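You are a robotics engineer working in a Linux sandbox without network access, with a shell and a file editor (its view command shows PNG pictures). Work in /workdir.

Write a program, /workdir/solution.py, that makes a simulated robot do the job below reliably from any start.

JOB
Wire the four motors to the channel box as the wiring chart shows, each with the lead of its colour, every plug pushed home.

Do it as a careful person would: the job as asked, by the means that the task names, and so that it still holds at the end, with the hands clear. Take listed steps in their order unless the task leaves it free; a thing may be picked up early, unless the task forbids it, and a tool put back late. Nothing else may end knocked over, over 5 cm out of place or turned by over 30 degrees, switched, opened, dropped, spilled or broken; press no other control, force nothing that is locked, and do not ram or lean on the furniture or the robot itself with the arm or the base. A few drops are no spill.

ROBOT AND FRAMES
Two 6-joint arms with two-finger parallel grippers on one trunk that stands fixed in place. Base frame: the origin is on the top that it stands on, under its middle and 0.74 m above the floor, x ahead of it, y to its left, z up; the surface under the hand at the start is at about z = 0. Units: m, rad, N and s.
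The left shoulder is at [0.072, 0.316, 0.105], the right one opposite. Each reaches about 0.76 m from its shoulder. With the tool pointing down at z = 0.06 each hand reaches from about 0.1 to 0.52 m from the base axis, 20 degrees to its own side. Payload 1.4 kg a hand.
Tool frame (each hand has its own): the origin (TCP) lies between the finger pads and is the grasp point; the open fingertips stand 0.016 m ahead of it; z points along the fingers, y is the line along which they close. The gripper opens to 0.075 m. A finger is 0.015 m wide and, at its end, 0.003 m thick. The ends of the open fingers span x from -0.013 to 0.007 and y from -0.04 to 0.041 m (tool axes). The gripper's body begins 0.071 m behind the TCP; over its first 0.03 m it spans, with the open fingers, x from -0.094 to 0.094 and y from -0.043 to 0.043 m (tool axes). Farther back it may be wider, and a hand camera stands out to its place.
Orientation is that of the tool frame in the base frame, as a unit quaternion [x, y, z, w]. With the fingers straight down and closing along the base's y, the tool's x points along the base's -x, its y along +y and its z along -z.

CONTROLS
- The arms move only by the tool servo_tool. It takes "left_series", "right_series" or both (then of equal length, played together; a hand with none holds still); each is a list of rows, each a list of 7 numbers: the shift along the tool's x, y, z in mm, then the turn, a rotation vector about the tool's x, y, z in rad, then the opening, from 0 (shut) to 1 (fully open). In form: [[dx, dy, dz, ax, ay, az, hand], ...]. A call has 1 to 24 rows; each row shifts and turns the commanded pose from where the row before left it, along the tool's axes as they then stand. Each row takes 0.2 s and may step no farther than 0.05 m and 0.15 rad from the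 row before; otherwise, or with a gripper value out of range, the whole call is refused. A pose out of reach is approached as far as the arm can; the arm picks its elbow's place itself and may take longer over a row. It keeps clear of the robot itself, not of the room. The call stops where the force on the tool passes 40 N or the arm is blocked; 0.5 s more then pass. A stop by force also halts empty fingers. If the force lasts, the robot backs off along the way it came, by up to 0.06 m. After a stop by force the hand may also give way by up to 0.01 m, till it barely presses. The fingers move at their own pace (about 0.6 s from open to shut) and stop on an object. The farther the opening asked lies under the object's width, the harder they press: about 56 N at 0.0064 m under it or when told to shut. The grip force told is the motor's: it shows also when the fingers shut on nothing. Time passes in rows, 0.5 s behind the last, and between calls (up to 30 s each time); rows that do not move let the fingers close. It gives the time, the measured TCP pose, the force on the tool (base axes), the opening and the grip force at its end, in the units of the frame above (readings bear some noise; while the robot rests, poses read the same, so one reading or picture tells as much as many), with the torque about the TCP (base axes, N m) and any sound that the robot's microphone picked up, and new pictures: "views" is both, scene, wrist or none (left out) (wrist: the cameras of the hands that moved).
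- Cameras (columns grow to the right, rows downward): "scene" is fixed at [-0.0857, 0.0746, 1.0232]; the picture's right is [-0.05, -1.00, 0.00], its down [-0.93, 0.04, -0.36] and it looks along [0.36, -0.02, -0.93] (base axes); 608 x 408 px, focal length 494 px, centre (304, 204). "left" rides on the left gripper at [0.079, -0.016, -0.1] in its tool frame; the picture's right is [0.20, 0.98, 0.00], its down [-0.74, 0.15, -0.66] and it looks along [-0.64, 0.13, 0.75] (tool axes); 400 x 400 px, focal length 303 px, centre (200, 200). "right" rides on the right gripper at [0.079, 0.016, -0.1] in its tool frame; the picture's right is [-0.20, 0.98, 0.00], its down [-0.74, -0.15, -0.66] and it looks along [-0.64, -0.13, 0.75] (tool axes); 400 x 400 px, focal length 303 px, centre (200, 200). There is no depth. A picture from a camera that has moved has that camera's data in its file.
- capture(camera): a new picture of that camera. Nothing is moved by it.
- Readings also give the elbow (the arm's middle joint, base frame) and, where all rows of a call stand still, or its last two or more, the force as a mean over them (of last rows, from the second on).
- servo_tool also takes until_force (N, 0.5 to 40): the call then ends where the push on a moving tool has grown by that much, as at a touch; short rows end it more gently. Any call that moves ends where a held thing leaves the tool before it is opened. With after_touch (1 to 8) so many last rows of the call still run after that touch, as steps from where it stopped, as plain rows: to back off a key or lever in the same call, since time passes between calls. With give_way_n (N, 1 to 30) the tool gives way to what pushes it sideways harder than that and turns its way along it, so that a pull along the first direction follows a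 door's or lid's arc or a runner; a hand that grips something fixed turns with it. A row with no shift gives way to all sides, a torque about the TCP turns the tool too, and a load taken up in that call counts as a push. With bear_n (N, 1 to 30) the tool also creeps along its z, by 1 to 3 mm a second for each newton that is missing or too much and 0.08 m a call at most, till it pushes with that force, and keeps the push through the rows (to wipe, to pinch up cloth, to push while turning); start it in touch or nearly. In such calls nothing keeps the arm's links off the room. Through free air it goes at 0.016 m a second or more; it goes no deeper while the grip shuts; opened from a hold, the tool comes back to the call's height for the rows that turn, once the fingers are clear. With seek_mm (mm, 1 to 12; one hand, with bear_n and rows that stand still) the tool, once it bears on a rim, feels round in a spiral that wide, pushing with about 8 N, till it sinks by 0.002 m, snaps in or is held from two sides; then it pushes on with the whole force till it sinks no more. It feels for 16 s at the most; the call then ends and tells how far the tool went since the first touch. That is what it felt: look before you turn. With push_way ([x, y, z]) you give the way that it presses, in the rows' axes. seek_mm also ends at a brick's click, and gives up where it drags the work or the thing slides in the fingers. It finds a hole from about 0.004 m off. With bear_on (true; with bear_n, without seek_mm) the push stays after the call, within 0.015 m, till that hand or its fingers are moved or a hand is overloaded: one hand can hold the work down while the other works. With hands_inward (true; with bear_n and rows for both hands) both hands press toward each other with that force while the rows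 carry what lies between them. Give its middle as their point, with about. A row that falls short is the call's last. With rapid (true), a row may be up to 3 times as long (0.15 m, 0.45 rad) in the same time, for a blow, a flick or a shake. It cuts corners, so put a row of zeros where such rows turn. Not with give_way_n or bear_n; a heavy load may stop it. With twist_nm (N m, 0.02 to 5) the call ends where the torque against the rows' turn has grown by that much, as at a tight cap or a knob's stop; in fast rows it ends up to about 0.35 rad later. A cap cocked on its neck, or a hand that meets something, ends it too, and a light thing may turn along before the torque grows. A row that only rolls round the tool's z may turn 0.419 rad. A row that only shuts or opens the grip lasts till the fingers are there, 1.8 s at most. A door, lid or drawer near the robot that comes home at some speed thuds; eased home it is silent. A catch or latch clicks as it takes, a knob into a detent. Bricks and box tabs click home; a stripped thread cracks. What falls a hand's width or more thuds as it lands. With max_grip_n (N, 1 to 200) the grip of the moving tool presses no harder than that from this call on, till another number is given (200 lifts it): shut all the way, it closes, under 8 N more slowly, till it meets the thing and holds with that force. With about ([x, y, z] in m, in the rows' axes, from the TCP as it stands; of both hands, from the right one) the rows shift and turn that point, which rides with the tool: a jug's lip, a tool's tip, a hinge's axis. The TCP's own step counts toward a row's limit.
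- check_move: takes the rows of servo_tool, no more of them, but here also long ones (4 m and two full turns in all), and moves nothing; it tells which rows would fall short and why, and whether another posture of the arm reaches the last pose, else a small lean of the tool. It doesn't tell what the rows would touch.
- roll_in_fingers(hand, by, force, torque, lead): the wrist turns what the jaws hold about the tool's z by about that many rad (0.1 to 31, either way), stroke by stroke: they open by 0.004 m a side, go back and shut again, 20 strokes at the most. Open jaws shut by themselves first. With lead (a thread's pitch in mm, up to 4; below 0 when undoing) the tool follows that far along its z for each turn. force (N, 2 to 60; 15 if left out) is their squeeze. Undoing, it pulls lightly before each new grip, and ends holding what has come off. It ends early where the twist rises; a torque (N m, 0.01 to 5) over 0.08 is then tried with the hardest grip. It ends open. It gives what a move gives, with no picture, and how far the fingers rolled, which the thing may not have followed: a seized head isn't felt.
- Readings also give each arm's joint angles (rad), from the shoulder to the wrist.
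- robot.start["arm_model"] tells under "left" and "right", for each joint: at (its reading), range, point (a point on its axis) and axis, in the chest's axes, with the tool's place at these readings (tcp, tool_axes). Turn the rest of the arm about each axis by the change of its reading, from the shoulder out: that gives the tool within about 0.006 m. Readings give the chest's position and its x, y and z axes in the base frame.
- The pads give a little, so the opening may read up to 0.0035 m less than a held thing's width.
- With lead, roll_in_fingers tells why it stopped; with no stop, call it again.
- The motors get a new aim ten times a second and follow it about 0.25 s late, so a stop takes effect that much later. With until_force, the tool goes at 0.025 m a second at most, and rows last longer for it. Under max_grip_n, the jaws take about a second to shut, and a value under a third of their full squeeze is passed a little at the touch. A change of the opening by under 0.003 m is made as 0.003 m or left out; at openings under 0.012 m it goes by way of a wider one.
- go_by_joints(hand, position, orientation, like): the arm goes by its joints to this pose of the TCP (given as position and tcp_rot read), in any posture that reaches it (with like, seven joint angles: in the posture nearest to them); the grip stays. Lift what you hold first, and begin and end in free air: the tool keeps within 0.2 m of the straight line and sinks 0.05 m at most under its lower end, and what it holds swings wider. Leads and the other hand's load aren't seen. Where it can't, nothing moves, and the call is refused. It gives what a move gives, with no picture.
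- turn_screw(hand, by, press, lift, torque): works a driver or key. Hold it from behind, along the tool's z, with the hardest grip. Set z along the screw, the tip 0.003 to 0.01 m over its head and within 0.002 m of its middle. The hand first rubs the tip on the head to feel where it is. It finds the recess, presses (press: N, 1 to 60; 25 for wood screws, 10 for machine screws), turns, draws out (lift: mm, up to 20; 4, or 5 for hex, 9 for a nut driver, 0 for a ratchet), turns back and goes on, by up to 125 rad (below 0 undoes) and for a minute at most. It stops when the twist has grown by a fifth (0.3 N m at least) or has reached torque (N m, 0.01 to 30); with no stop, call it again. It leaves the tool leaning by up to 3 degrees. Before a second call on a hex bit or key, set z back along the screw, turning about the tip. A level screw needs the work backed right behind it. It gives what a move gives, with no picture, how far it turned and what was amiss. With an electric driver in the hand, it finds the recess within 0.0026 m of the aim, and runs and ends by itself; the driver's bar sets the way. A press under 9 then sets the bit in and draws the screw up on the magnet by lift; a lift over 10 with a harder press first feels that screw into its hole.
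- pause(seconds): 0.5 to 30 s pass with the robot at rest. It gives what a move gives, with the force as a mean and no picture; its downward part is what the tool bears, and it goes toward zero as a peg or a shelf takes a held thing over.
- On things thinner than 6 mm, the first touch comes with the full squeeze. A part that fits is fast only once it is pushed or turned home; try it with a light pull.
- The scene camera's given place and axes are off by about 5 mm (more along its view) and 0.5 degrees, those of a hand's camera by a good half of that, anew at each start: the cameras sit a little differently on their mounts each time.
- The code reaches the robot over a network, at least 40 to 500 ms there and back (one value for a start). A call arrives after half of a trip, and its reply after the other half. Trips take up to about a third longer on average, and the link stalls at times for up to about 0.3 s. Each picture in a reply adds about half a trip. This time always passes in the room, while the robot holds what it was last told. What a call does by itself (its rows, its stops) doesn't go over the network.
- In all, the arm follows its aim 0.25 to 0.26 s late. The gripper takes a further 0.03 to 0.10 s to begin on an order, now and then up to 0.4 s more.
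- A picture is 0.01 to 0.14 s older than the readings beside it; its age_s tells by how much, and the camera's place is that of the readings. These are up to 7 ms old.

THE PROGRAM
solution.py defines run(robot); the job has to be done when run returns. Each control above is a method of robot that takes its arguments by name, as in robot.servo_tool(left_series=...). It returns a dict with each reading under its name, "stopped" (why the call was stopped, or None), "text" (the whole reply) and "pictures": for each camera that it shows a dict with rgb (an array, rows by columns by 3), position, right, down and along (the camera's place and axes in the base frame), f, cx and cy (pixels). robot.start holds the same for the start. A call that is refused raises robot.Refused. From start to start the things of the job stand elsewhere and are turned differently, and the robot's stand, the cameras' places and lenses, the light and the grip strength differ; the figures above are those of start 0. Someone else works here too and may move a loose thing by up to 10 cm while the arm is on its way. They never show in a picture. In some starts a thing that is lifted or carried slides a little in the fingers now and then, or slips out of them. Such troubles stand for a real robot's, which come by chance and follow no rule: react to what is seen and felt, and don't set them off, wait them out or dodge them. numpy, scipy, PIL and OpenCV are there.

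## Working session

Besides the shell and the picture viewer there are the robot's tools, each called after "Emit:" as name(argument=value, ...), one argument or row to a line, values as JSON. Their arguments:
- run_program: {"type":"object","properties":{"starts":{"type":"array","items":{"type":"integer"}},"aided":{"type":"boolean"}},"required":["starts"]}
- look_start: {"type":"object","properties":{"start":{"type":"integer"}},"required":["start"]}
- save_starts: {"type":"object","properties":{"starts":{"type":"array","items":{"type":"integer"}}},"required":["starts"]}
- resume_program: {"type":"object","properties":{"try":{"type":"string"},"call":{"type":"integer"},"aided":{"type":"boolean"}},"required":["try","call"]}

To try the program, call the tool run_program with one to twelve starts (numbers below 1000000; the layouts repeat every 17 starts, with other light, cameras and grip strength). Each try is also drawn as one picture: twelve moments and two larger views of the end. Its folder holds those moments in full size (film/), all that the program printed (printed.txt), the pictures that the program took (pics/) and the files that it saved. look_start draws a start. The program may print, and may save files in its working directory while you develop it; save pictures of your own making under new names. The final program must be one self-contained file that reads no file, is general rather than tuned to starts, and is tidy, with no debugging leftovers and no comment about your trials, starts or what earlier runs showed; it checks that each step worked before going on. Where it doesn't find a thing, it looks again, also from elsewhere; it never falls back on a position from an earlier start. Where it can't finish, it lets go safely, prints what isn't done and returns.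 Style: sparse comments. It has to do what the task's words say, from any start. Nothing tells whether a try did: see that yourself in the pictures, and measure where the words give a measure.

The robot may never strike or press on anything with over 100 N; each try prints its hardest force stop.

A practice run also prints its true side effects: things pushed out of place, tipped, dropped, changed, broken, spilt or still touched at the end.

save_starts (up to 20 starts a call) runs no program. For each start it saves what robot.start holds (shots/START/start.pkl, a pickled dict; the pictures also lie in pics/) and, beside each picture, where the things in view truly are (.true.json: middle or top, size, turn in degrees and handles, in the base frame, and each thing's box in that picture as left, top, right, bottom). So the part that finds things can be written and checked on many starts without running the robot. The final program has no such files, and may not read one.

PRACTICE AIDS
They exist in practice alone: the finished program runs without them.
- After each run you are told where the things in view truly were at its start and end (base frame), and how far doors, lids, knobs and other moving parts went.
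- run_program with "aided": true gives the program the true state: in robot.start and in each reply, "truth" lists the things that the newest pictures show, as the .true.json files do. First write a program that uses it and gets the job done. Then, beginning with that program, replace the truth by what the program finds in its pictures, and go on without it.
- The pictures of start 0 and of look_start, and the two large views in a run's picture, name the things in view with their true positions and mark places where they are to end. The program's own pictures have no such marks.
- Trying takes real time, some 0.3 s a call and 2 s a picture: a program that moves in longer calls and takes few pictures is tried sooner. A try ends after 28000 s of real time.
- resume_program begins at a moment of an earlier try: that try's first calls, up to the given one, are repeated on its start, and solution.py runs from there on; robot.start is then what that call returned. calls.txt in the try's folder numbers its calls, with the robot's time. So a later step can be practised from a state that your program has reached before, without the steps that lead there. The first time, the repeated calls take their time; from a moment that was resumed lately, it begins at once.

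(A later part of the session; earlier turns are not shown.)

View /workdir/v/a.png

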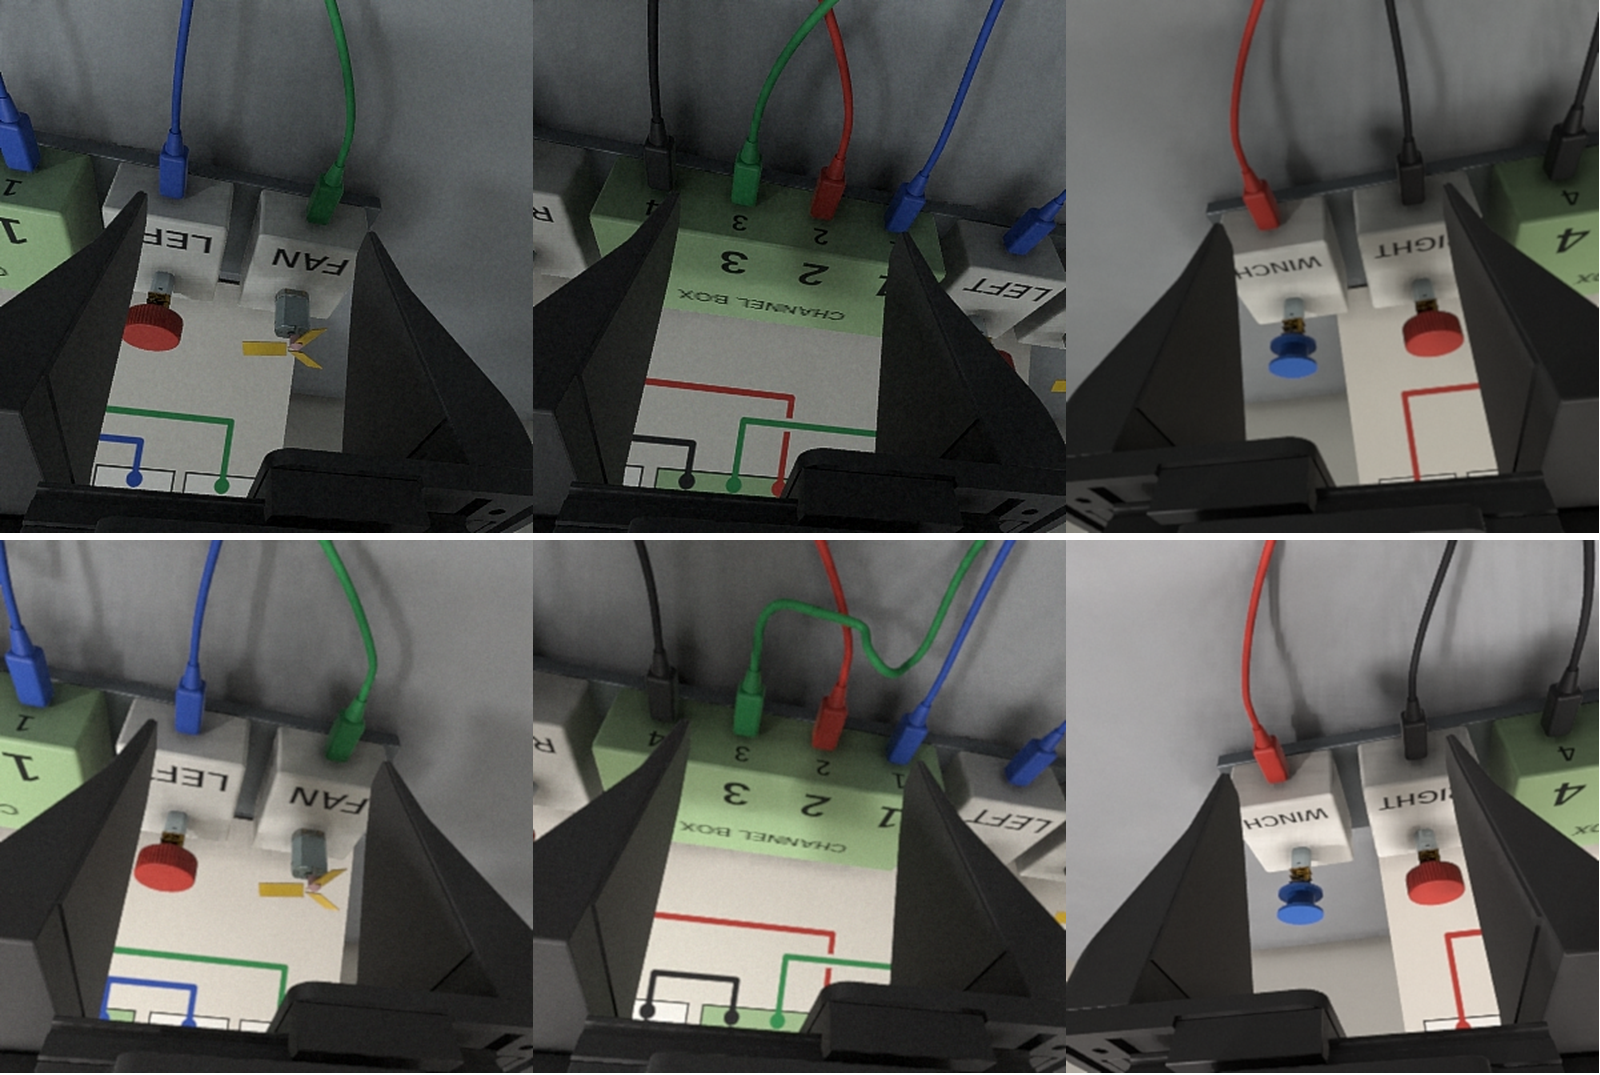

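Emit:
run_program(
  starts=[918273,40571,263904,777001,5309,654322,130987,382046,999983,71115,508820,24681],
  aided=false,
)

```text
start 918273: the program ran to its end; ended at 1045 s after 589 calls; force stops 0; side effects: none; picture: runs/044_start918273/film.png
truly, at the start (base frame, m): blue lead middle [0.217, 0.251, 0.01]; blue plug middle [0.201, 0.36, 0.006], turned 20.0 degrees; blue plug middle [0.241, 0.36, 0.006], turned 8.0 degrees; red lead middle [0.289, -0.161, 0.01]; red plug middle [0.256, -0.057, 0.006], turned 29.0 degrees; red plug middle [0.296, -0.05, 0.006], turned 17.0 degrees; green lead middle [0.282, 0.194, 0.01]; green plug middle [0.269, 0.303, 0.006], turned 19.0 degrees; green plug middle [0.309, 0.302, 0.006], turned 6.0 degrees; black lead middle [0.181, -0.068, 0.01]; black plug middle [0.188, 0.041, 0.006], turned 8.0 degrees; black plug middle [0.227, 0.033, 0.006], turned -4.0 degrees; teal club t-shirt middle [0.319, -0.481, 0.032], its own corners (two of the hem, then the upper outer ends) [[0.315, -0.402, 0.001], [0.323, -0.474, 0.001], [0.221, -0.53, 0.001], [0.396, -0.426, 0.001]], the middle of its top edge [0.297, -0.565, 0.005], 20% lying open; motor test rig middle [0.445, 0.05, 0.045], turned -90.0 degrees; wiring chart middle [0.603, 0.094, 0.133], turned -90.0 degrees
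truly, at the end (base frame, m): blue lead middle [0.284, 0.147, 0.015]; blue plug middle [0.392, 0.18, 0.028], turned -90.0 degrees; blue plug middle [0.391, 0.11, 0.028], turned 94.0 degrees; red lead middle [0.298, -0.041, 0.013]; red plug middle [0.391, 0.07, 0.028], turned -90.0 degrees; red plug middle [0.39, -0.155, 0.028], turned 88.0 degrees; green lead middle [0.298, 0.143, 0.016]; green plug middle [0.392, 0.255, 0.028], turned -90.0 degrees; green plug middle [0.391, 0.03, 0.028], turned -83.0 degrees; black lead middle [0.284, -0.044, 0.013]; black plug middle [0.391, -0.01, 0.028], turned -90.0 degrees; black plug middle [0.39, -0.08, 0.028], turned 22.0 degrees; teal club t-shirt middle [0.319, -0.481, 0.032], its own corners (two of the hem, then the upper outer ends) [[0.315, -0.402, 0.001], [0.323, -0.474, 0.001], [0.221, -0.53, 0.001], [0.396, -0.426, 0.001]], the middle of its top edge [0.297, -0.565, 0.005], 20% lying open; motor test rig middle [0.447, 0.05, 0.045], turned -90.0 degrees
All eight plugs are home.

start 40571: the program ran to its end; ended at 882 s after 617 calls; force stops 0; side effects: none; picture: runs/044_start40571/film.png
truly, at the start (base frame, m): blue lead middle [0.219, 0.201, 0.009]; blue plug middle [0.202, 0.31, 0.006], turned 21.0 degrees; blue plug middle [0.242, 0.31, 0.006], turned 13.0 degrees; red lead middle [0.275, -0.139, 0.01]; red plug middle [0.259, -0.03, 0.006], turned 20.0 degrees; red plug middle [0.299, -0.03, 0.006], turned 8.0 degrees; green lead middle [0.253, 0.192, 0.004]; green plug middle [0.291, 0.296, 0.006], turned -59.0 degrees; green plug middle [0.326, 0.277, 0.006], turned -23.0 degrees; black lead middle [0.132, -0.113, 0.01]; black plug middle [0.181, -0.015, 0.006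], turned -15.0 degrees; black plug middle [0.214, -0.038, 0.006], turned -28.0 degrees; teal club t-shirt middle [0.319, -0.531, 0.032], its own corners (two of the hem, then the upper outer ends) [[0.315, -0.452, 0.001], [0.323, -0.524, 0.001], [0.221, -0.58, 0.001], [0.396, -0.476, 0.001]], the middle of its top edge [0.297, -0.615, 0.005], 20% lying open; motor test rig middle [0.441, 0.038, 0.045], turned -90.0 degrees; wiring chart middle [0.605, -0.021, 0.133], turned -90.0 degrees
truly, at the end (base frame, m): blue lead middle [0.279, 0.13, 0.029]; blue plug middle [0.385, 0.097, 0.028], turned 89.0 degrees; blue plug middle [0.384, 0.167, 0.028], turned 90.0 degrees; red lead middle [0.292, -0.055, 0.014]; red plug middle [0.385, 0.057, 0.028], turned -89.0 degrees; red plug middle [0.386, -0.167, 0.028], turned 87.0 degrees; green lead middle [0.292, 0.129, 0.014]; green plug middle [0.384, 0.242, 0.028], turned 2.0 degrees; green plug middle [0.385, 0.018, 0.028], turned 112.0 degrees; black lead middle [0.279, -0.059, 0.014]; black plug middle [0.385, -0.023, 0.028], turned -89.0 degrees; black plug middle [0.386, -0.093, 0.028], turned -19.0 degrees; teal club t-shirt middle [0.319, -0.531, 0.032], its own corners (two of the hem, then the upper outer ends) [[0.315, -0.452, 0.001], [0.323, -0.524, 0.001], [0.221, -0.58, 0.001], [0.396, -0.476, 0.001]], the middle of its top edge [0.297, -0.615, 0.005], 20% lying open; motor test rig middle [0.441, 0.038, 0.045], turned -90.0 degrees; wiring chart middle [0.605, -0.021, 0.133], turned -90.0 degrees
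All eight plugs are home.

start 263904: the program ran to its end; ended at 908 s after 562 calls; force stops 0; side effects: none; picture: runs/044_start263904/film.png
truly, at the start (base frame, m): blue lead middle [0.209, 0.293, 0.01]; blue plug middle [0.196, 0.402, 0.006], turned 19.0 degrees; blue plug middle [0.235, 0.401, 0.006], turned 7.0 degrees; red lead middle [0.275, -0.039, 0.01]; red plug middle [0.259, 0.07, 0.006], turned 20.0 degrees; red plug middle [0.299, 0.07, 0.006], turned 8.0 degrees; green lead middle [0.292, 0.286, 0.01]; green plug middle [0.266, 0.392, 0.006], turned 25.0 degrees; green plug middle [0.306, 0.396, 0.006], turned 13.0 degrees; black lead middle [0.182, -0.07, 0.01]; black plug middle [0.183, 0.04, 0.006], turned 11.0 degrees; black plug middle [0.223, 0.034, 0.006], turned -1.0 degrees; teal club t-shirt middle [0.319, -0.431, 0.032], its own corners (two of the hem, then the upper outer ends) [[0.315, -0.352, 0.001], [0.323, -0.424, 0.001], [0.221, -0.48, 0.001], [0.396, -0.376, 0.001]], the middle of its top edge [0.297, -0.515, 0.005], 20% lying open; motor test rig middle [0.445, 0.1, 0.045], turned -90.0 degrees; wiring chart middle [0.607, 0.119, 0.133], turned -90.0 degrees
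truly, at the end (base frame, m): blue lead middle [0.283, 0.195, 0.015]; blue plug middle [0.39, 0.23, 0.028], turned -90.0 degrees; blue plug middle [0.39, 0.16, 0.028], turned -66.0 degrees; red lead middle [0.297, 0.007, 0.014]; red plug middle [0.39, 0.12, 0.028], turned 18.0 degrees; red plug middle [0.39, -0.105, 0.028], turned 87.0 degrees; green lead middle [0.296, 0.192, 0.016]; green plug middle [0.39, 0.305, 0.028], turned -89.0 degrees; green plug middle [0.39, 0.08, 0.028], turned -66.0 degrees; black lead middle [0.283, 0.004, 0.015]; black plug middle [0.39, 0.04, 0.028], turned -90.0 degrees; black plug middle [0.39, -0.03, 0.028], turned -79.0 degrees; teal club t-shirt middle [0.319, -0.431, 0.032], its own corners (two of the hem, then the upper outer ends) [[0.315, -0.352, 0.001], [0.323, -0.424, 0.001], [0.221, -0.48, 0.001], [0.396, -0.376, 0.001]], the middle of its top edge [0.297, -0.515, 0.005], 20% lying open; motor test rig middle [0.446, 0.1, 0.045], turned -90.0 degrees
All eight plugs are home.

start 777001: the program ran to its end; ended at 841 s after 566 calls; force stops 0; side effects: none; picture: runs/044_start777001/film.png
truly, at the start (base frame, m): blue lead middle [0.217, 0.351, 0.01]; blue plug middle [0.202, 0.46, 0.006], turned 20.0 degrees; blue plug middle [0.241, 0.46, 0.006], turned 8.0 degrees; red lead middle [0.275, 0.011, 0.01]; red plug middle [0.259, 0.12, 0.006], turned 20.0 degrees; red plug middle [0.299, 0.12, 0.006], turned 8.0 degrees; green lead middle [0.33, 0.33, 0.01]; green plug middle [0.3, 0.435, 0.006], turned 28.0 degrees; green plug middle [0.34, 0.441, 0.006], turned 16.0 degrees; black lead middle [0.155, 0.004, 0.01]; black plug middle [0.182, 0.11, 0.006], turned -2.0 degrees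; black plug middle [0.219, 0.095, 0.006], turned -15.0 degrees; teal club t-shirt middle [0.319, -0.381, 0.032], its own corners (two of the hem, then the upper outer ends) [[0.315, -0.302, 0.001], [0.323, -0.374, 0.001], [0.221, -0.43, 0.001], [0.396, -0.326, 0.001]], the middle of its top edge [0.297, -0.465, 0.005], 20% lying open; motor test rig middle [0.435, 0.146, 0.045], turned -90.0 degrees
truly, at the end (base frame, m): blue lead middle [0.274, 0.243, 0.016]; blue plug middle [0.381, 0.276, 0.028], turned -90.0 degrees; blue plug middle [0.38, 0.206, 0.028], turned -172.0 degrees; red lead middle [0.288, 0.046, 0.017]; red plug middle [0.38, 0.166, 0.028], turned -91.0 degrees; red plug middle [0.378, -0.059, 0.028], turned 88.0 degrees; green lead middle [0.288, 0.238, 0.016]; green plug middle [0.38, 0.126, 0.028], turned 88.0 degrees; green plug middle [0.381, 0.351, 0.028], turned 91.0 degrees; black lead middle [0.272, 0.055, 0.014]; black plug middle [0.379, 0.086, 0.028], turned -90.0 degrees; black plug middle [0.379, 0.016, 0.028], turned -43.0 degrees; teal club t-shirt middle [0.319, -0.381, 0.032], its own corners (two of the hem, then the upper outer ends) [[0.315, -0.302, 0.001], [0.323, -0.374, 0.001], [0.221, -0.43, 0.001], [0.396, -0.326, 0.001]], the middle of its top edge [0.297, -0.465, 0.005], 20% lying open; motor test rig middle [0.436, 0.146, 0.045], turned -90.0 degrees
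All eight plugs are home.

start 5309: the program ran to its end; ended at 1000 s after 561 calls; force stops 0; side effects: none; picture: runs/044_start5309/film.png
truly, at the start (base frame, m): blue lead middle [0.159, 0.289, 0.01]; blue plug middle [0.148, 0.398, 0.006], turned 18.0 degrees; blue plug middle [0.188, 0.396, 0.006], turned 5.0 degrees; red lead middle [0.228, -0.039, 0.005]; red plug middle [0.209, 0.07, 0.006], turned 20.0 degrees; red plug middle [0.249, 0.07, 0.006], turned 9.0 degrees; green lead middle [0.283, 0.279, 0.01]; black lead middle [0.199, -0.123, 0.009]; black plug middle [0.136, -0.033, 0.006], turned 46.0 degrees; black plug middle [0.173, -0.016, 0.006], turned 50.0 degrees; motor test rig middle [0.388, 0.134, 0.045], turned -89.0 degrees; wiring chart middle [0.55, 0.142, 0.133], turned -90.0 degrees; teal club t-shirt middle [0.269, -0.431, 0.032], its own corners (two of the hem, then the upper outer ends) [[0.265, -0.352, 0.001], [0.273, -0.424, 0.001], [0.171, -0.48, 0.001], [0.346, -0.376, 0.001]], the middle of its top edge [0.247, -0.515, 0.005], 20% lying open
truly, at the end (base frame, m): blue lead middle [0.224, 0.226, 0.015]; blue plug middle [0.331, 0.263, 0.028], turned -89.0 degrees; blue plug middle [0.332, 0.193, 0.028], turned 43.0 degrees; red lead middle [0.24, 0.041, 0.014]; red plug middle [0.332, 0.153, 0.028], turned 2.0 degrees; red plug middle [0.335, -0.072, 0.028], turned 70.0 degrees; green lead middle [0.238, 0.225, 0.016]; green plug middle [0.33, 0.338, 0.028], turned -89.0 degrees; green plug middle [0.333, 0.113, 0.028], turned 7.0 degrees; black lead middle [0.226, 0.036, 0.017]; black plug middle [0.333, 0.073, 0.028], turned -89.0 degrees; black plug middle [0.334, 0.003, 0.028],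 turned -89.0 degrees; teal club t-shirt middle [0.269, -0.431, 0.032], its own corners (two of the hem, then the upper outer ends) [[0.265, -0.352, 0.001], [0.273, -0.424, 0.001], [0.171, -0.48, 0.001], [0.346, -0.376, 0.001]], the middle of its top edge [0.247, -0.515, 0.005], 20% lying open; motor test rig middle [0.388, 0.134, 0.045], turned -89.0 degrees; wiring chart middle [0.55, 0.142, 0.133], turned -90.0 degrees
All eight plugs are home.

start 654322: the program ran to its end; ended at 1068 s after 645 calls; force stops 0; side effects: none; picture: runs/044_start654322/film.png
truly, at the start (base frame, m): blue lead middle [0.219, 0.201, 0.009]; blue plug middle [0.202, 0.31, 0.006], turned 21.0 degrees; blue plug middle [0.242, 0.31, 0.006], turned 13.0 degrees; red lead middle [0.275, -0.139, 0.01]; red plug middle [0.259, -0.03, 0.006], turned 20.0 degrees; red plug middle [0.299, -0.03, 0.006], turned 8.0 degrees; green lead middle [0.253, 0.192, 0.004]; green plug middle [0.291, 0.296, 0.006], turned -59.0 degrees; green plug middle [0.326, 0.277, 0.006], turned -23.0 degrees; black lead middle [0.132, -0.113, 0.01]; black plug middle [0.181, -0.015, 0.006], turned -15.0 degrees; black plug middle [0.214, -0.038, 0.006], turned -28.0 degrees; teal club t-shirt middle [0.319, -0.531, 0.032], its own corners (two of the hem, then the upper outer ends) [[0.315, -0.452, 0.001], [0.323, -0.524, 0.001], [0.221, -0.58, 0.001], [0.396, -0.476, 0.001]], the middle of its top edge [0.297, -0.615, 0.005], 20% lying open; motor test rig middle [0.441, 0.038, 0.045], turned -90.0 degrees; wiring chart middle [0.605, -0.021, 0.133], turned -90.0 degrees
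truly, at the end (base frame, m): blue lead middle [0.278, 0.131, 0.015]; blue plug middle [0.385, 0.168, 0.028], turned -90.0 degrees; blue plug middle [0.385, 0.098, 0.028], turned -32.0 degrees; red lead middle [0.293, -0.054, 0.013]; red plug middle [0.385, 0.057, 0.028], turned -89.0 degrees; red plug middle [0.386, -0.167, 0.028], turned 83.0 degrees; green lead middle [0.292, 0.129, 0.014]; green plug middle [0.384, 0.242, 0.028], turned 57.0 degrees; green plug middle [0.385, 0.018, 0.028], turned 88.0 degrees; black lead middle [0.279, -0.058, 0.014]; black plug middle [0.386, -0.023, 0.028], turned -89.0 degrees; black plug middle [0.386, -0.093, 0.028], turned 7.0 degrees; teal club t-shirt middle [0.319, -0.531, 0.032], its own corners (two of the hem, then the upper outer ends) [[0.315, -0.452, 0.001], [0.323, -0.524, 0.001], [0.221, -0.58, 0.001], [0.396, -0.476, 0.001]], the middle of its top edge [0.297, -0.615, 0.005], 20% lying open; motor test rig middle [0.441, 0.038, 0.045], turned -90.0 degrees; wiring chart middle [0.605, -0.021, 0.133], turned -90.0 degrees
Setback: the arm was stopped.
All eight plugs are home.

start 130987: the program ran to its end; ended at 776 s after 546 calls; force stops 0; side effects: none; picture: runs/044_start130987/film.png
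truly, at the start (base frame, m): blue lead middle [0.205, 0.268, 0.01]; blue plug middle [0.196, 0.378, 0.006], turned 17.0 degrees; blue plug middle [0.236, 0.375, 0.006], turned 4.0 degrees; red lead middle [0.275, -0.039, 0.01]; red plug middle [0.259, 0.07, 0.006], turned 20.0 degrees; red plug middle [0.299, 0.07, 0.006], turned 8.0 degrees; green lead middle [0.313, 0.263, 0.01]; green plug middle [0.287, 0.369, 0.006], turned 25.0 degrees; green plug middle [0.327, 0.373, 0.006], turned 13.0 degrees; black lead middle [0.226, -0.112, 0.01]; black plug middle [0.194, -0.007, 0.006], turned 29.0 degrees; black plug middle [0.233, -0.001, 0.006], turned 16.0 degrees; teal club t-shirt middle [0.319, -0.431, 0.032], its own corners (two of the hem, then the upper outer ends) [[0.315, -0.352, 0.001], [0.323, -0.424, 0.001], [0.221, -0.48, 0.001], [0.396, -0.376, 0.001]], the middle of its top edge [0.297, -0.515, 0.005], 20% lying open; motor test rig middle [0.437, 0.104, 0.045], turned -91.0 degrees; wiring chart middle [0.606, 0.058, 0.133], turned -89.0 degrees
truly, at the end (base frame, m): blue lead middle [0.276, 0.202, 0.015]; blue plug middle [0.383, 0.235, 0.028], turned -91.0 degrees; blue plug middle [0.382, 0.165, 0.028], turned 62.0 degrees; red lead middle [0.287, 0.014, 0.014]; red plug middle [0.382, 0.125, 0.028], turned -90.0 degrees; red plug middle [0.378, -0.1, 0.028], turned 85.0 degrees; green lead middle [0.289, 0.199, 0.016]; green plug middle [0.384, 0.31, 0.028], turned -91.0 degrees; green plug middle [0.381, 0.085, 0.028], turned 7.0 degrees; black lead middle [0.273, 0.011, 0.025]; black plug middle [0.379, -0.025, 0.028], turned 79.0 degrees; black plug middle [0.38, 0.045, 0.028], turned 89.0 degrees; teal club t-shirt middle [0.319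, -0.431, 0.032], its own corners (two of the hem, then the upper outer ends) [[0.315, -0.352, 0.001], [0.323, -0.424, 0.001], [0.221, -0.48, 0.001], [0.396, -0.376, 0.001]], the middle of its top edge [0.297, -0.515, 0.005], 20% lying open; motor test rig middle [0.437, 0.104, 0.045], turned -91.0 degrees; wiring chart middle [0.606, 0.058, 0.133], turned -89.0 degrees
All eight plugs are home.

start 382046: the program ran to its end; ended at 1007 s after 633 calls; force stops 0; side effects: none; picture: runs/044_start382046/film.png
truly, at the start (base frame, m): blue lead middle [0.159, 0.289, 0.01]; red lead middle [0.228, -0.039, 0.005]; red plug middle [0.209, 0.07, 0.006], turned 20.0 degrees; red plug middle [0.249, 0.07, 0.006], turned 9.0 degrees; green lead middle [0.283, 0.279, 0.01]; green plug middle [0.285, 0.39, 0.006], turned 19.0 degrees; black lead middle [0.199, -0.123, 0.009]; black plug middle [0.136, -0.033, 0.006], turned 46.0 degrees; black plug middle [0.173, -0.016, 0.006], turned 50.0 degrees; motor test rig middle [0.388, 0.134, 0.045], turned -89.0 degrees; wiring chart middle [0.55, 0.142, 0.133], turned -90.0 degrees; teal club t-shirt middle [0.269, -0.431, 0.032], its own corners (two of the hem, then the upper outer ends) [[0.265, -0.352, 0.001], [0.273, -0.424, 0.001], [0.171, -0.48, 0.001], [0.346, -0.376, 0.001]], the middle of its top edge [0.247, -0.515, 0.005], 20% lying open
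truly, at the end (base frame, m): blue lead middle [0.224, 0.228, 0.015]; blue plug middle [0.331, 0.263, 0.028], turned -89.0 degrees; blue plug middle [0.332, 0.193, 0.028], turned 10.0 degrees; red lead middle [0.242, 0.041, 0.014]; red plug middle [0.331, 0.152, 0.028], turned -21.0 degrees; red plug middle [0.335, -0.072, 0.028], turned 62.0 degrees; green lead middle [0.238, 0.226, 0.018]; green plug middle [0.33, 0.338, 0.028], turned -89.0 degrees; green plug middle [0.333, 0.113, 0.028], turned -6.0 degrees; black lead middle [0.227, 0.031, 0.023]; black plug middle [0.334, 0.003, 0.028], turned -89.0 degrees; black plug middle [0.333, 0.073, 0.028], turned -32.0 degrees; teal club t-shirt middle [0.269, -0.431, 0.032], its own corners (two of the hem, then the upper outer ends) [[0.265, -0.352, 0.001], [0.273, -0.424, 0.001], [0.171, -0.48, 0.001], [0.346, -0.376, 0.001]], the middle of its top edge [0.247, -0.515, 0.005], 20% lying open; motor test rig middle [0.388, 0.134, 0.045], turned -89.0 degrees; wiring chart middle [0.55, 0.142, 0.133], turned -90.0 degrees
Setback: a cord holds the black plug back.
All eight plugs are home.

start 999983: the program ran to its end; ended at 1305 s after 790 calls; force stops 0; side effects: none; picture: runs/044_start999983/film.png
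truly, at the start (base frame, m): blue lead middle [0.219, 0.201, 0.009]; blue plug middle [0.202, 0.31, 0.006], turned 21.0 degrees; blue plug middle [0.242, 0.31, 0.006], turned 13.0 degrees; red lead middle [0.275, -0.139, 0.01]; red plug middle [0.259, -0.03, 0.006], turned 20.0 degrees; red plug middle [0.299, -0.03, 0.006], turned 8.0 degrees; green lead middle [0.253, 0.192, 0.004]; green plug middle [0.291, 0.296, 0.006], turned -59.0 degrees; green plug middle [0.326, 0.277, 0.006], turned -23.0 degrees; black lead middle [0.132, -0.113, 0.01]; black plug middle [0.181, -0.015, 0.006], turned -15.0 degrees; black plug middle [0.214, -0.038, 0.006], turned -28.0 degrees; teal club t-shirt middle [0.319, -0.531, 0.032], its own corners (two of the hem, then the upper outer ends) [[0.315, -0.452, 0.001], [0.323, -0.524, 0.001], [0.221, -0.58, 0.001], [0.396, -0.476, 0.001]], the middle of its top edge [0.297, -0.615, 0.005], 20% lying open; motor test rig middle [0.441, 0.038, 0.045], turned -90.0 degrees; wiring chart middle [0.605, -0.021, 0.133], turned -90.0 degrees
truly, at the end (base frame, m): blue lead middle [0.279, 0.132, 0.028]; blue plug middle [0.385, 0.098, 0.028], turned 89.0 degrees; blue plug middle [0.385, 0.168, 0.028], turned 90.0 degrees; red lead middle [0.293, -0.055, 0.014]; red plug middle [0.385, 0.057, 0.028], turned -89.0 degrees; red plug middle [0.386, -0.167, 0.028], turned 83.0 degrees; green lead middle [0.293, 0.129, 0.013]; green plug middle [0.384, 0.242, 0.028], turned -8.0 degrees; green plug middle [0.385, 0.018, 0.028], turned 82.0 degrees; black lead middle [0.279, -0.058, 0.014]; black plug middle [0.386, -0.022, 0.028], turned -90.0 degrees; black plug middle [0.386, -0.092, 0.028], turned 41.0 degrees; teal club t-shirt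 middle [0.319, -0.531, 0.032], its own corners (two of the hem, then the upper outer ends) [[0.315, -0.452, 0.001], [0.323, -0.524, 0.001], [0.221, -0.58, 0.001], [0.396, -0.476, 0.001]], the middle of its top edge [0.297, -0.615, 0.005], 20% lying open; motor test rig middle [0.441, 0.038, 0.045], turned -90.0 degrees; wiring chart middle [0.605, -0.021, 0.133], turned -90.0 degrees
Setback: the green plug is not where it was.
Setback: the green plug is not where it was.
Setback: the fingers could not be set around the blue plug.
Setback: the blue plug is not where it was.
All eight plugs are home.

start 71115: the program ran to its end; ended at 962 s after 648 calls; force stops 0; side effects: none; picture: runs/044_start71115/film.png
truly, at the start (base frame, m): blue lead middle [0.217, 0.401, 0.01]; blue plug middle [0.241, 0.51, 0.006], turned 8.0 degrees; red lead middle [0.32, 0.003, 0.006]; red plug middle [0.248, 0.086, 0.008], turned 34.0 degrees; red plug middle [0.279, 0.105, 0.006], turned -21.0 degrees; green lead middle [0.294, 0.376, 0.01]; green plug middle [0.283, 0.485, 0.006], turned 17.0 degrees; green plug middle [0.323, 0.483, 0.006], turned 5.0 degrees; black lead middle [0.285, 0.076, 0.005]; black plug middle [0.245, 0.179, 0.006], turned -76.0 degrees; black plug middle [0.284, 0.187, 0.006], turned -9.0 degrees; teal club t-shirt middle [0.319, -0.331, 0.032], its own corners (two of the hem, then the upper outer ends) [[0.315, -0.252, 0.001], [0.323, -0.324, 0.001], [0.221, -0.38, 0.001], [0.396, -0.276, 0.001]], the middle of its top edge [0.297, -0.415, 0.005], 20% lying open; motor test rig middle [0.445, 0.2, 0.045], turned -90.0 degrees; wiring chart middle [0.6, 0.2, 0.133], turned -90.0 degrees
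truly, at the end (base frame, m): blue lead middle [0.305, 0.249, 0.015]; blue plug middle [0.391, 0.329, 0.028], turned -89.0 degrees; blue plug middle [0.391, 0.26, 0.028], turned 19.0 degrees; red lead middle [0.3, 0.106, 0.016]; red plug middle [0.391, 0.22, 0.028], turned -89.0 degrees; red plug middle [0.392, -0.005, 0.028], turned -99.0 degrees; green lead middle [0.303, 0.277, 0.014]; green plug middle [0.391, 0.405, 0.028], turned -89.0 degrees; green plug middle [0.391, 0.18, 0.028], turned 34.0 degrees; black lead middle [0.295, 0.134, 0.012]; black plug middle [0.391, 0.14, 0.028], turned 2.0 degrees; black plug middle [0.392, 0.07, 0.028], turned 1.0 degrees; teal club t-shirt middle [0.319, -0.331, 0.032], its own corners (two of the hem, then the upper outer ends) [[0.315, -0.252, 0.001], [0.323, -0.324, 0.001], [0.221, -0.38, 0.001], [0.396, -0.276, 0.001]], the middle of its top edge [0.297, -0.415, 0.005], 20% lying open; motor test rig middle [0.447, 0.2, 0.045], turned -90.0 degrees; wiring chart middle [0.6, 0.2, 0.133], turned -90.0 degrees
Setback: a cord holds the black plug back.
All eight plugs are home.

start 508820: the program ran to its end; ended at 953 s after 560 calls; force stops 0; side effects: none; picture: runs/044_start508820/film.png
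truly, at the start (base frame, m): blue lead middle [0.225, 0.346, 0.01]; blue plug middle [0.197, 0.452, 0.006], turned 27.0 degrees; blue plug middle [0.236, 0.457, 0.006], turned 15.0 degrees; red lead middle [0.273, 0.012, 0.01]; red plug middle [0.259, 0.12, 0.006], turned 19.0 degrees; red plug middle [0.299, 0.12, 0.006], turned 9.0 degrees; green lead middle [0.308, 0.296, 0.01]; green plug middle [0.296, 0.405, 0.006], turned 18.0 degrees; green plug middle [0.336, 0.403, 0.006], turned 5.0 degrees; black lead middle [0.269, -0.068, 0.01]; black plug middle [0.238, 0.038, 0.006], turned 29.0 degrees; black plug middle [0.278, 0.043, 0.006], turned 0.0 degrees; motor test rig middle [0.439, 0.174, 0.045], turned -91.0 degrees; teal club t-shirt middle [0.319, -0.381, 0.032], its own corners (two of the hem, then the upper outer ends) [[0.315, -0.302, 0.001], [0.323, -0.374, 0.001], [0.221, -0.43, 0.001], [0.396, -0.326, 0.001]], the middle of its top edge [0.297, -0.465, 0.005], 20% lying open; wiring chart middle [0.608, 0.184, 0.133], turned -87.0 degrees
truly, at the end (base frame, m): blue lead middle [0.278, 0.272, 0.015]; blue plug middle [0.385, 0.305, 0.028], turned -90.0 degrees; blue plug middle [0.384, 0.235, 0.028], turned 77.0 degrees; red lead middle [0.289, 0.085, 0.014]; red plug middle [0.384, 0.195, 0.028], turned -12.0 degrees; red plug middle [0.381, -0.03, 0.028], turned -63.0 degrees; green lead middle [0.291, 0.268, 0.016]; green plug middle [0.386, 0.38, 0.028], turned -90.0 degrees; green plug middle [0.383, 0.155, 0.028], turned 83.0 degrees; black lead middle [0.276, 0.078, 0.027]; black plug middle [0.382, 0.045, 0.028], turned 69.0 degrees; black plug middle [0.383, 0.115, 0.028], turned 89.0 degrees; teal club t-shirt middle [0.319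, -0.381, 0.032], its own corners (two of the hem, then the upper outer ends) [[0.315, -0.302, 0.001], [0.323, -0.374, 0.001], [0.221, -0.43, 0.001], [0.396, -0.326, 0.001]], the middle of its top edge [0.297, -0.465, 0.005], 20% lying open; motor test rig middle [0.439, 0.174, 0.045], turned -91.0 degrees; wiring chart middle [0.608, 0.184, 0.133], turned -87.0 degrees
All eight plugs are home.

start 24681: the program ran to its end; ended at 766 s after 556 calls; force stops 0; side effects: none; picture: runs/044_start24681/film.png
truly, at the start (base frame, m): blue lead middle [0.212, 0.291, 0.01]; blue plug middle [0.196, 0.399, 0.006], turned 20.0 degrees; blue plug middle [0.236, 0.399, 0.006], turned 8.0 degrees; red lead middle [0.278, -0.039, 0.005]; red plug middle [0.259, 0.07, 0.006], turned 19.0 degrees; red plug middle [0.299, 0.07, 0.006], turned 7.0 degrees; green lead middle [0.289, 0.24, 0.01]; green plug middle [0.274, 0.348, 0.006], turned 20.0 degrees; green plug middle [0.314, 0.348, 0.006], turned 7.0 degrees; black lead middle [0.256, -0.123, 0.01]; black plug middle [0.186, -0.038, 0.006], turned 51.0 degrees; black plug middle [0.221, -0.018, 0.006], turned 53.0 degrees; teal club t-shirt middle [0.319, -0.431, 0.032], its own corners (two of the hem, then the upper outer ends) [[0.315, -0.352, 0.001], [0.323, -0.424, 0.001], [0.221, -0.48, 0.001], [0.396, -0.376, 0.001]], the middle of its top edge [0.297, -0.515, 0.005], 20% lying open; motor test rig middle [0.442, 0.053, 0.045], turned -91.0 degrees; wiring chart middle [0.6, 0.1, 0.133], turned -90.0 degrees
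truly, at the end (base frame, m): blue lead middle [0.28, 0.15, 0.015]; blue plug middle [0.388, 0.183, 0.028], turned -91.0 degrees; blue plug middle [0.387, 0.113, 0.028], turned 77.0 degrees; red lead middle [0.293, -0.038, 0.012]; red plug middle [0.386, 0.073, 0.028], turned 27.0 degrees; red plug middle [0.383, -0.151, 0.028], turned 87.0 degrees; green lead middle [0.294, 0.146, 0.016]; green plug middle [0.389, 0.258, 0.028], turned -90.0 degrees; green plug middle [0.386, 0.034, 0.028], turned 83.0 degrees; black lead middle [0.277, -0.039, 0.017]; black plug middle [0.385, -0.007, 0.028], turned -91.0 degrees; black plug middle [0.384, -0.077, 0.028], turned -91.0 degrees; teal club t-shirt middle [0.319, -0.431, 0.032], its own corners (two of the hem, then the upper outer ends) [[0.315, -0.352, 0.001], [0.323, -0.424, 0.001], [0.221, -0.48, 0.001], [0.396, -0.376, 0.001]], the middle of its top edge [0.297, -0.515, 0.005], 20% lying open; motor test rig middle [0.442, 0.053, 0.045], turned -91.0 degrees
All eight plugs are home.
```

```bash
cd /workdir && md5sum solution.py runs/044_start24681/solution.py; grep -l Setback runs/04[234]_*/printed.txt | wc -l; cat runs/04[234]_*/printed.txt | sed -E 's/(red|black|green|blue) //' | sort | uniq -c; grep -nE "truth|open\(|pickle|note\(|imwrite|traceback" solution.py; python names.py solution.py
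```

```text
0571eb8c6eead216cf26795701018bf1  solution.py
0571eb8c6eead216cf26795701018bf1  runs/044_start24681/solution.py
11
     36 All eight plugs are home.
      2 Setback: a cord holds the plug back.
      4 Setback: the arm was stopped.
      4 Setback: the fingers could not be set around the plug.
      2 Setback: the fingers did not close on the plug.
      4 Setback: the plug is not where it was.
      3 Setback: the plug lies out of this hand's reach.
      1 Setback: the rig is not where it was.
undefined set()
unused defs []
unused attrs []
unknown attrs set()
long lines 0
```

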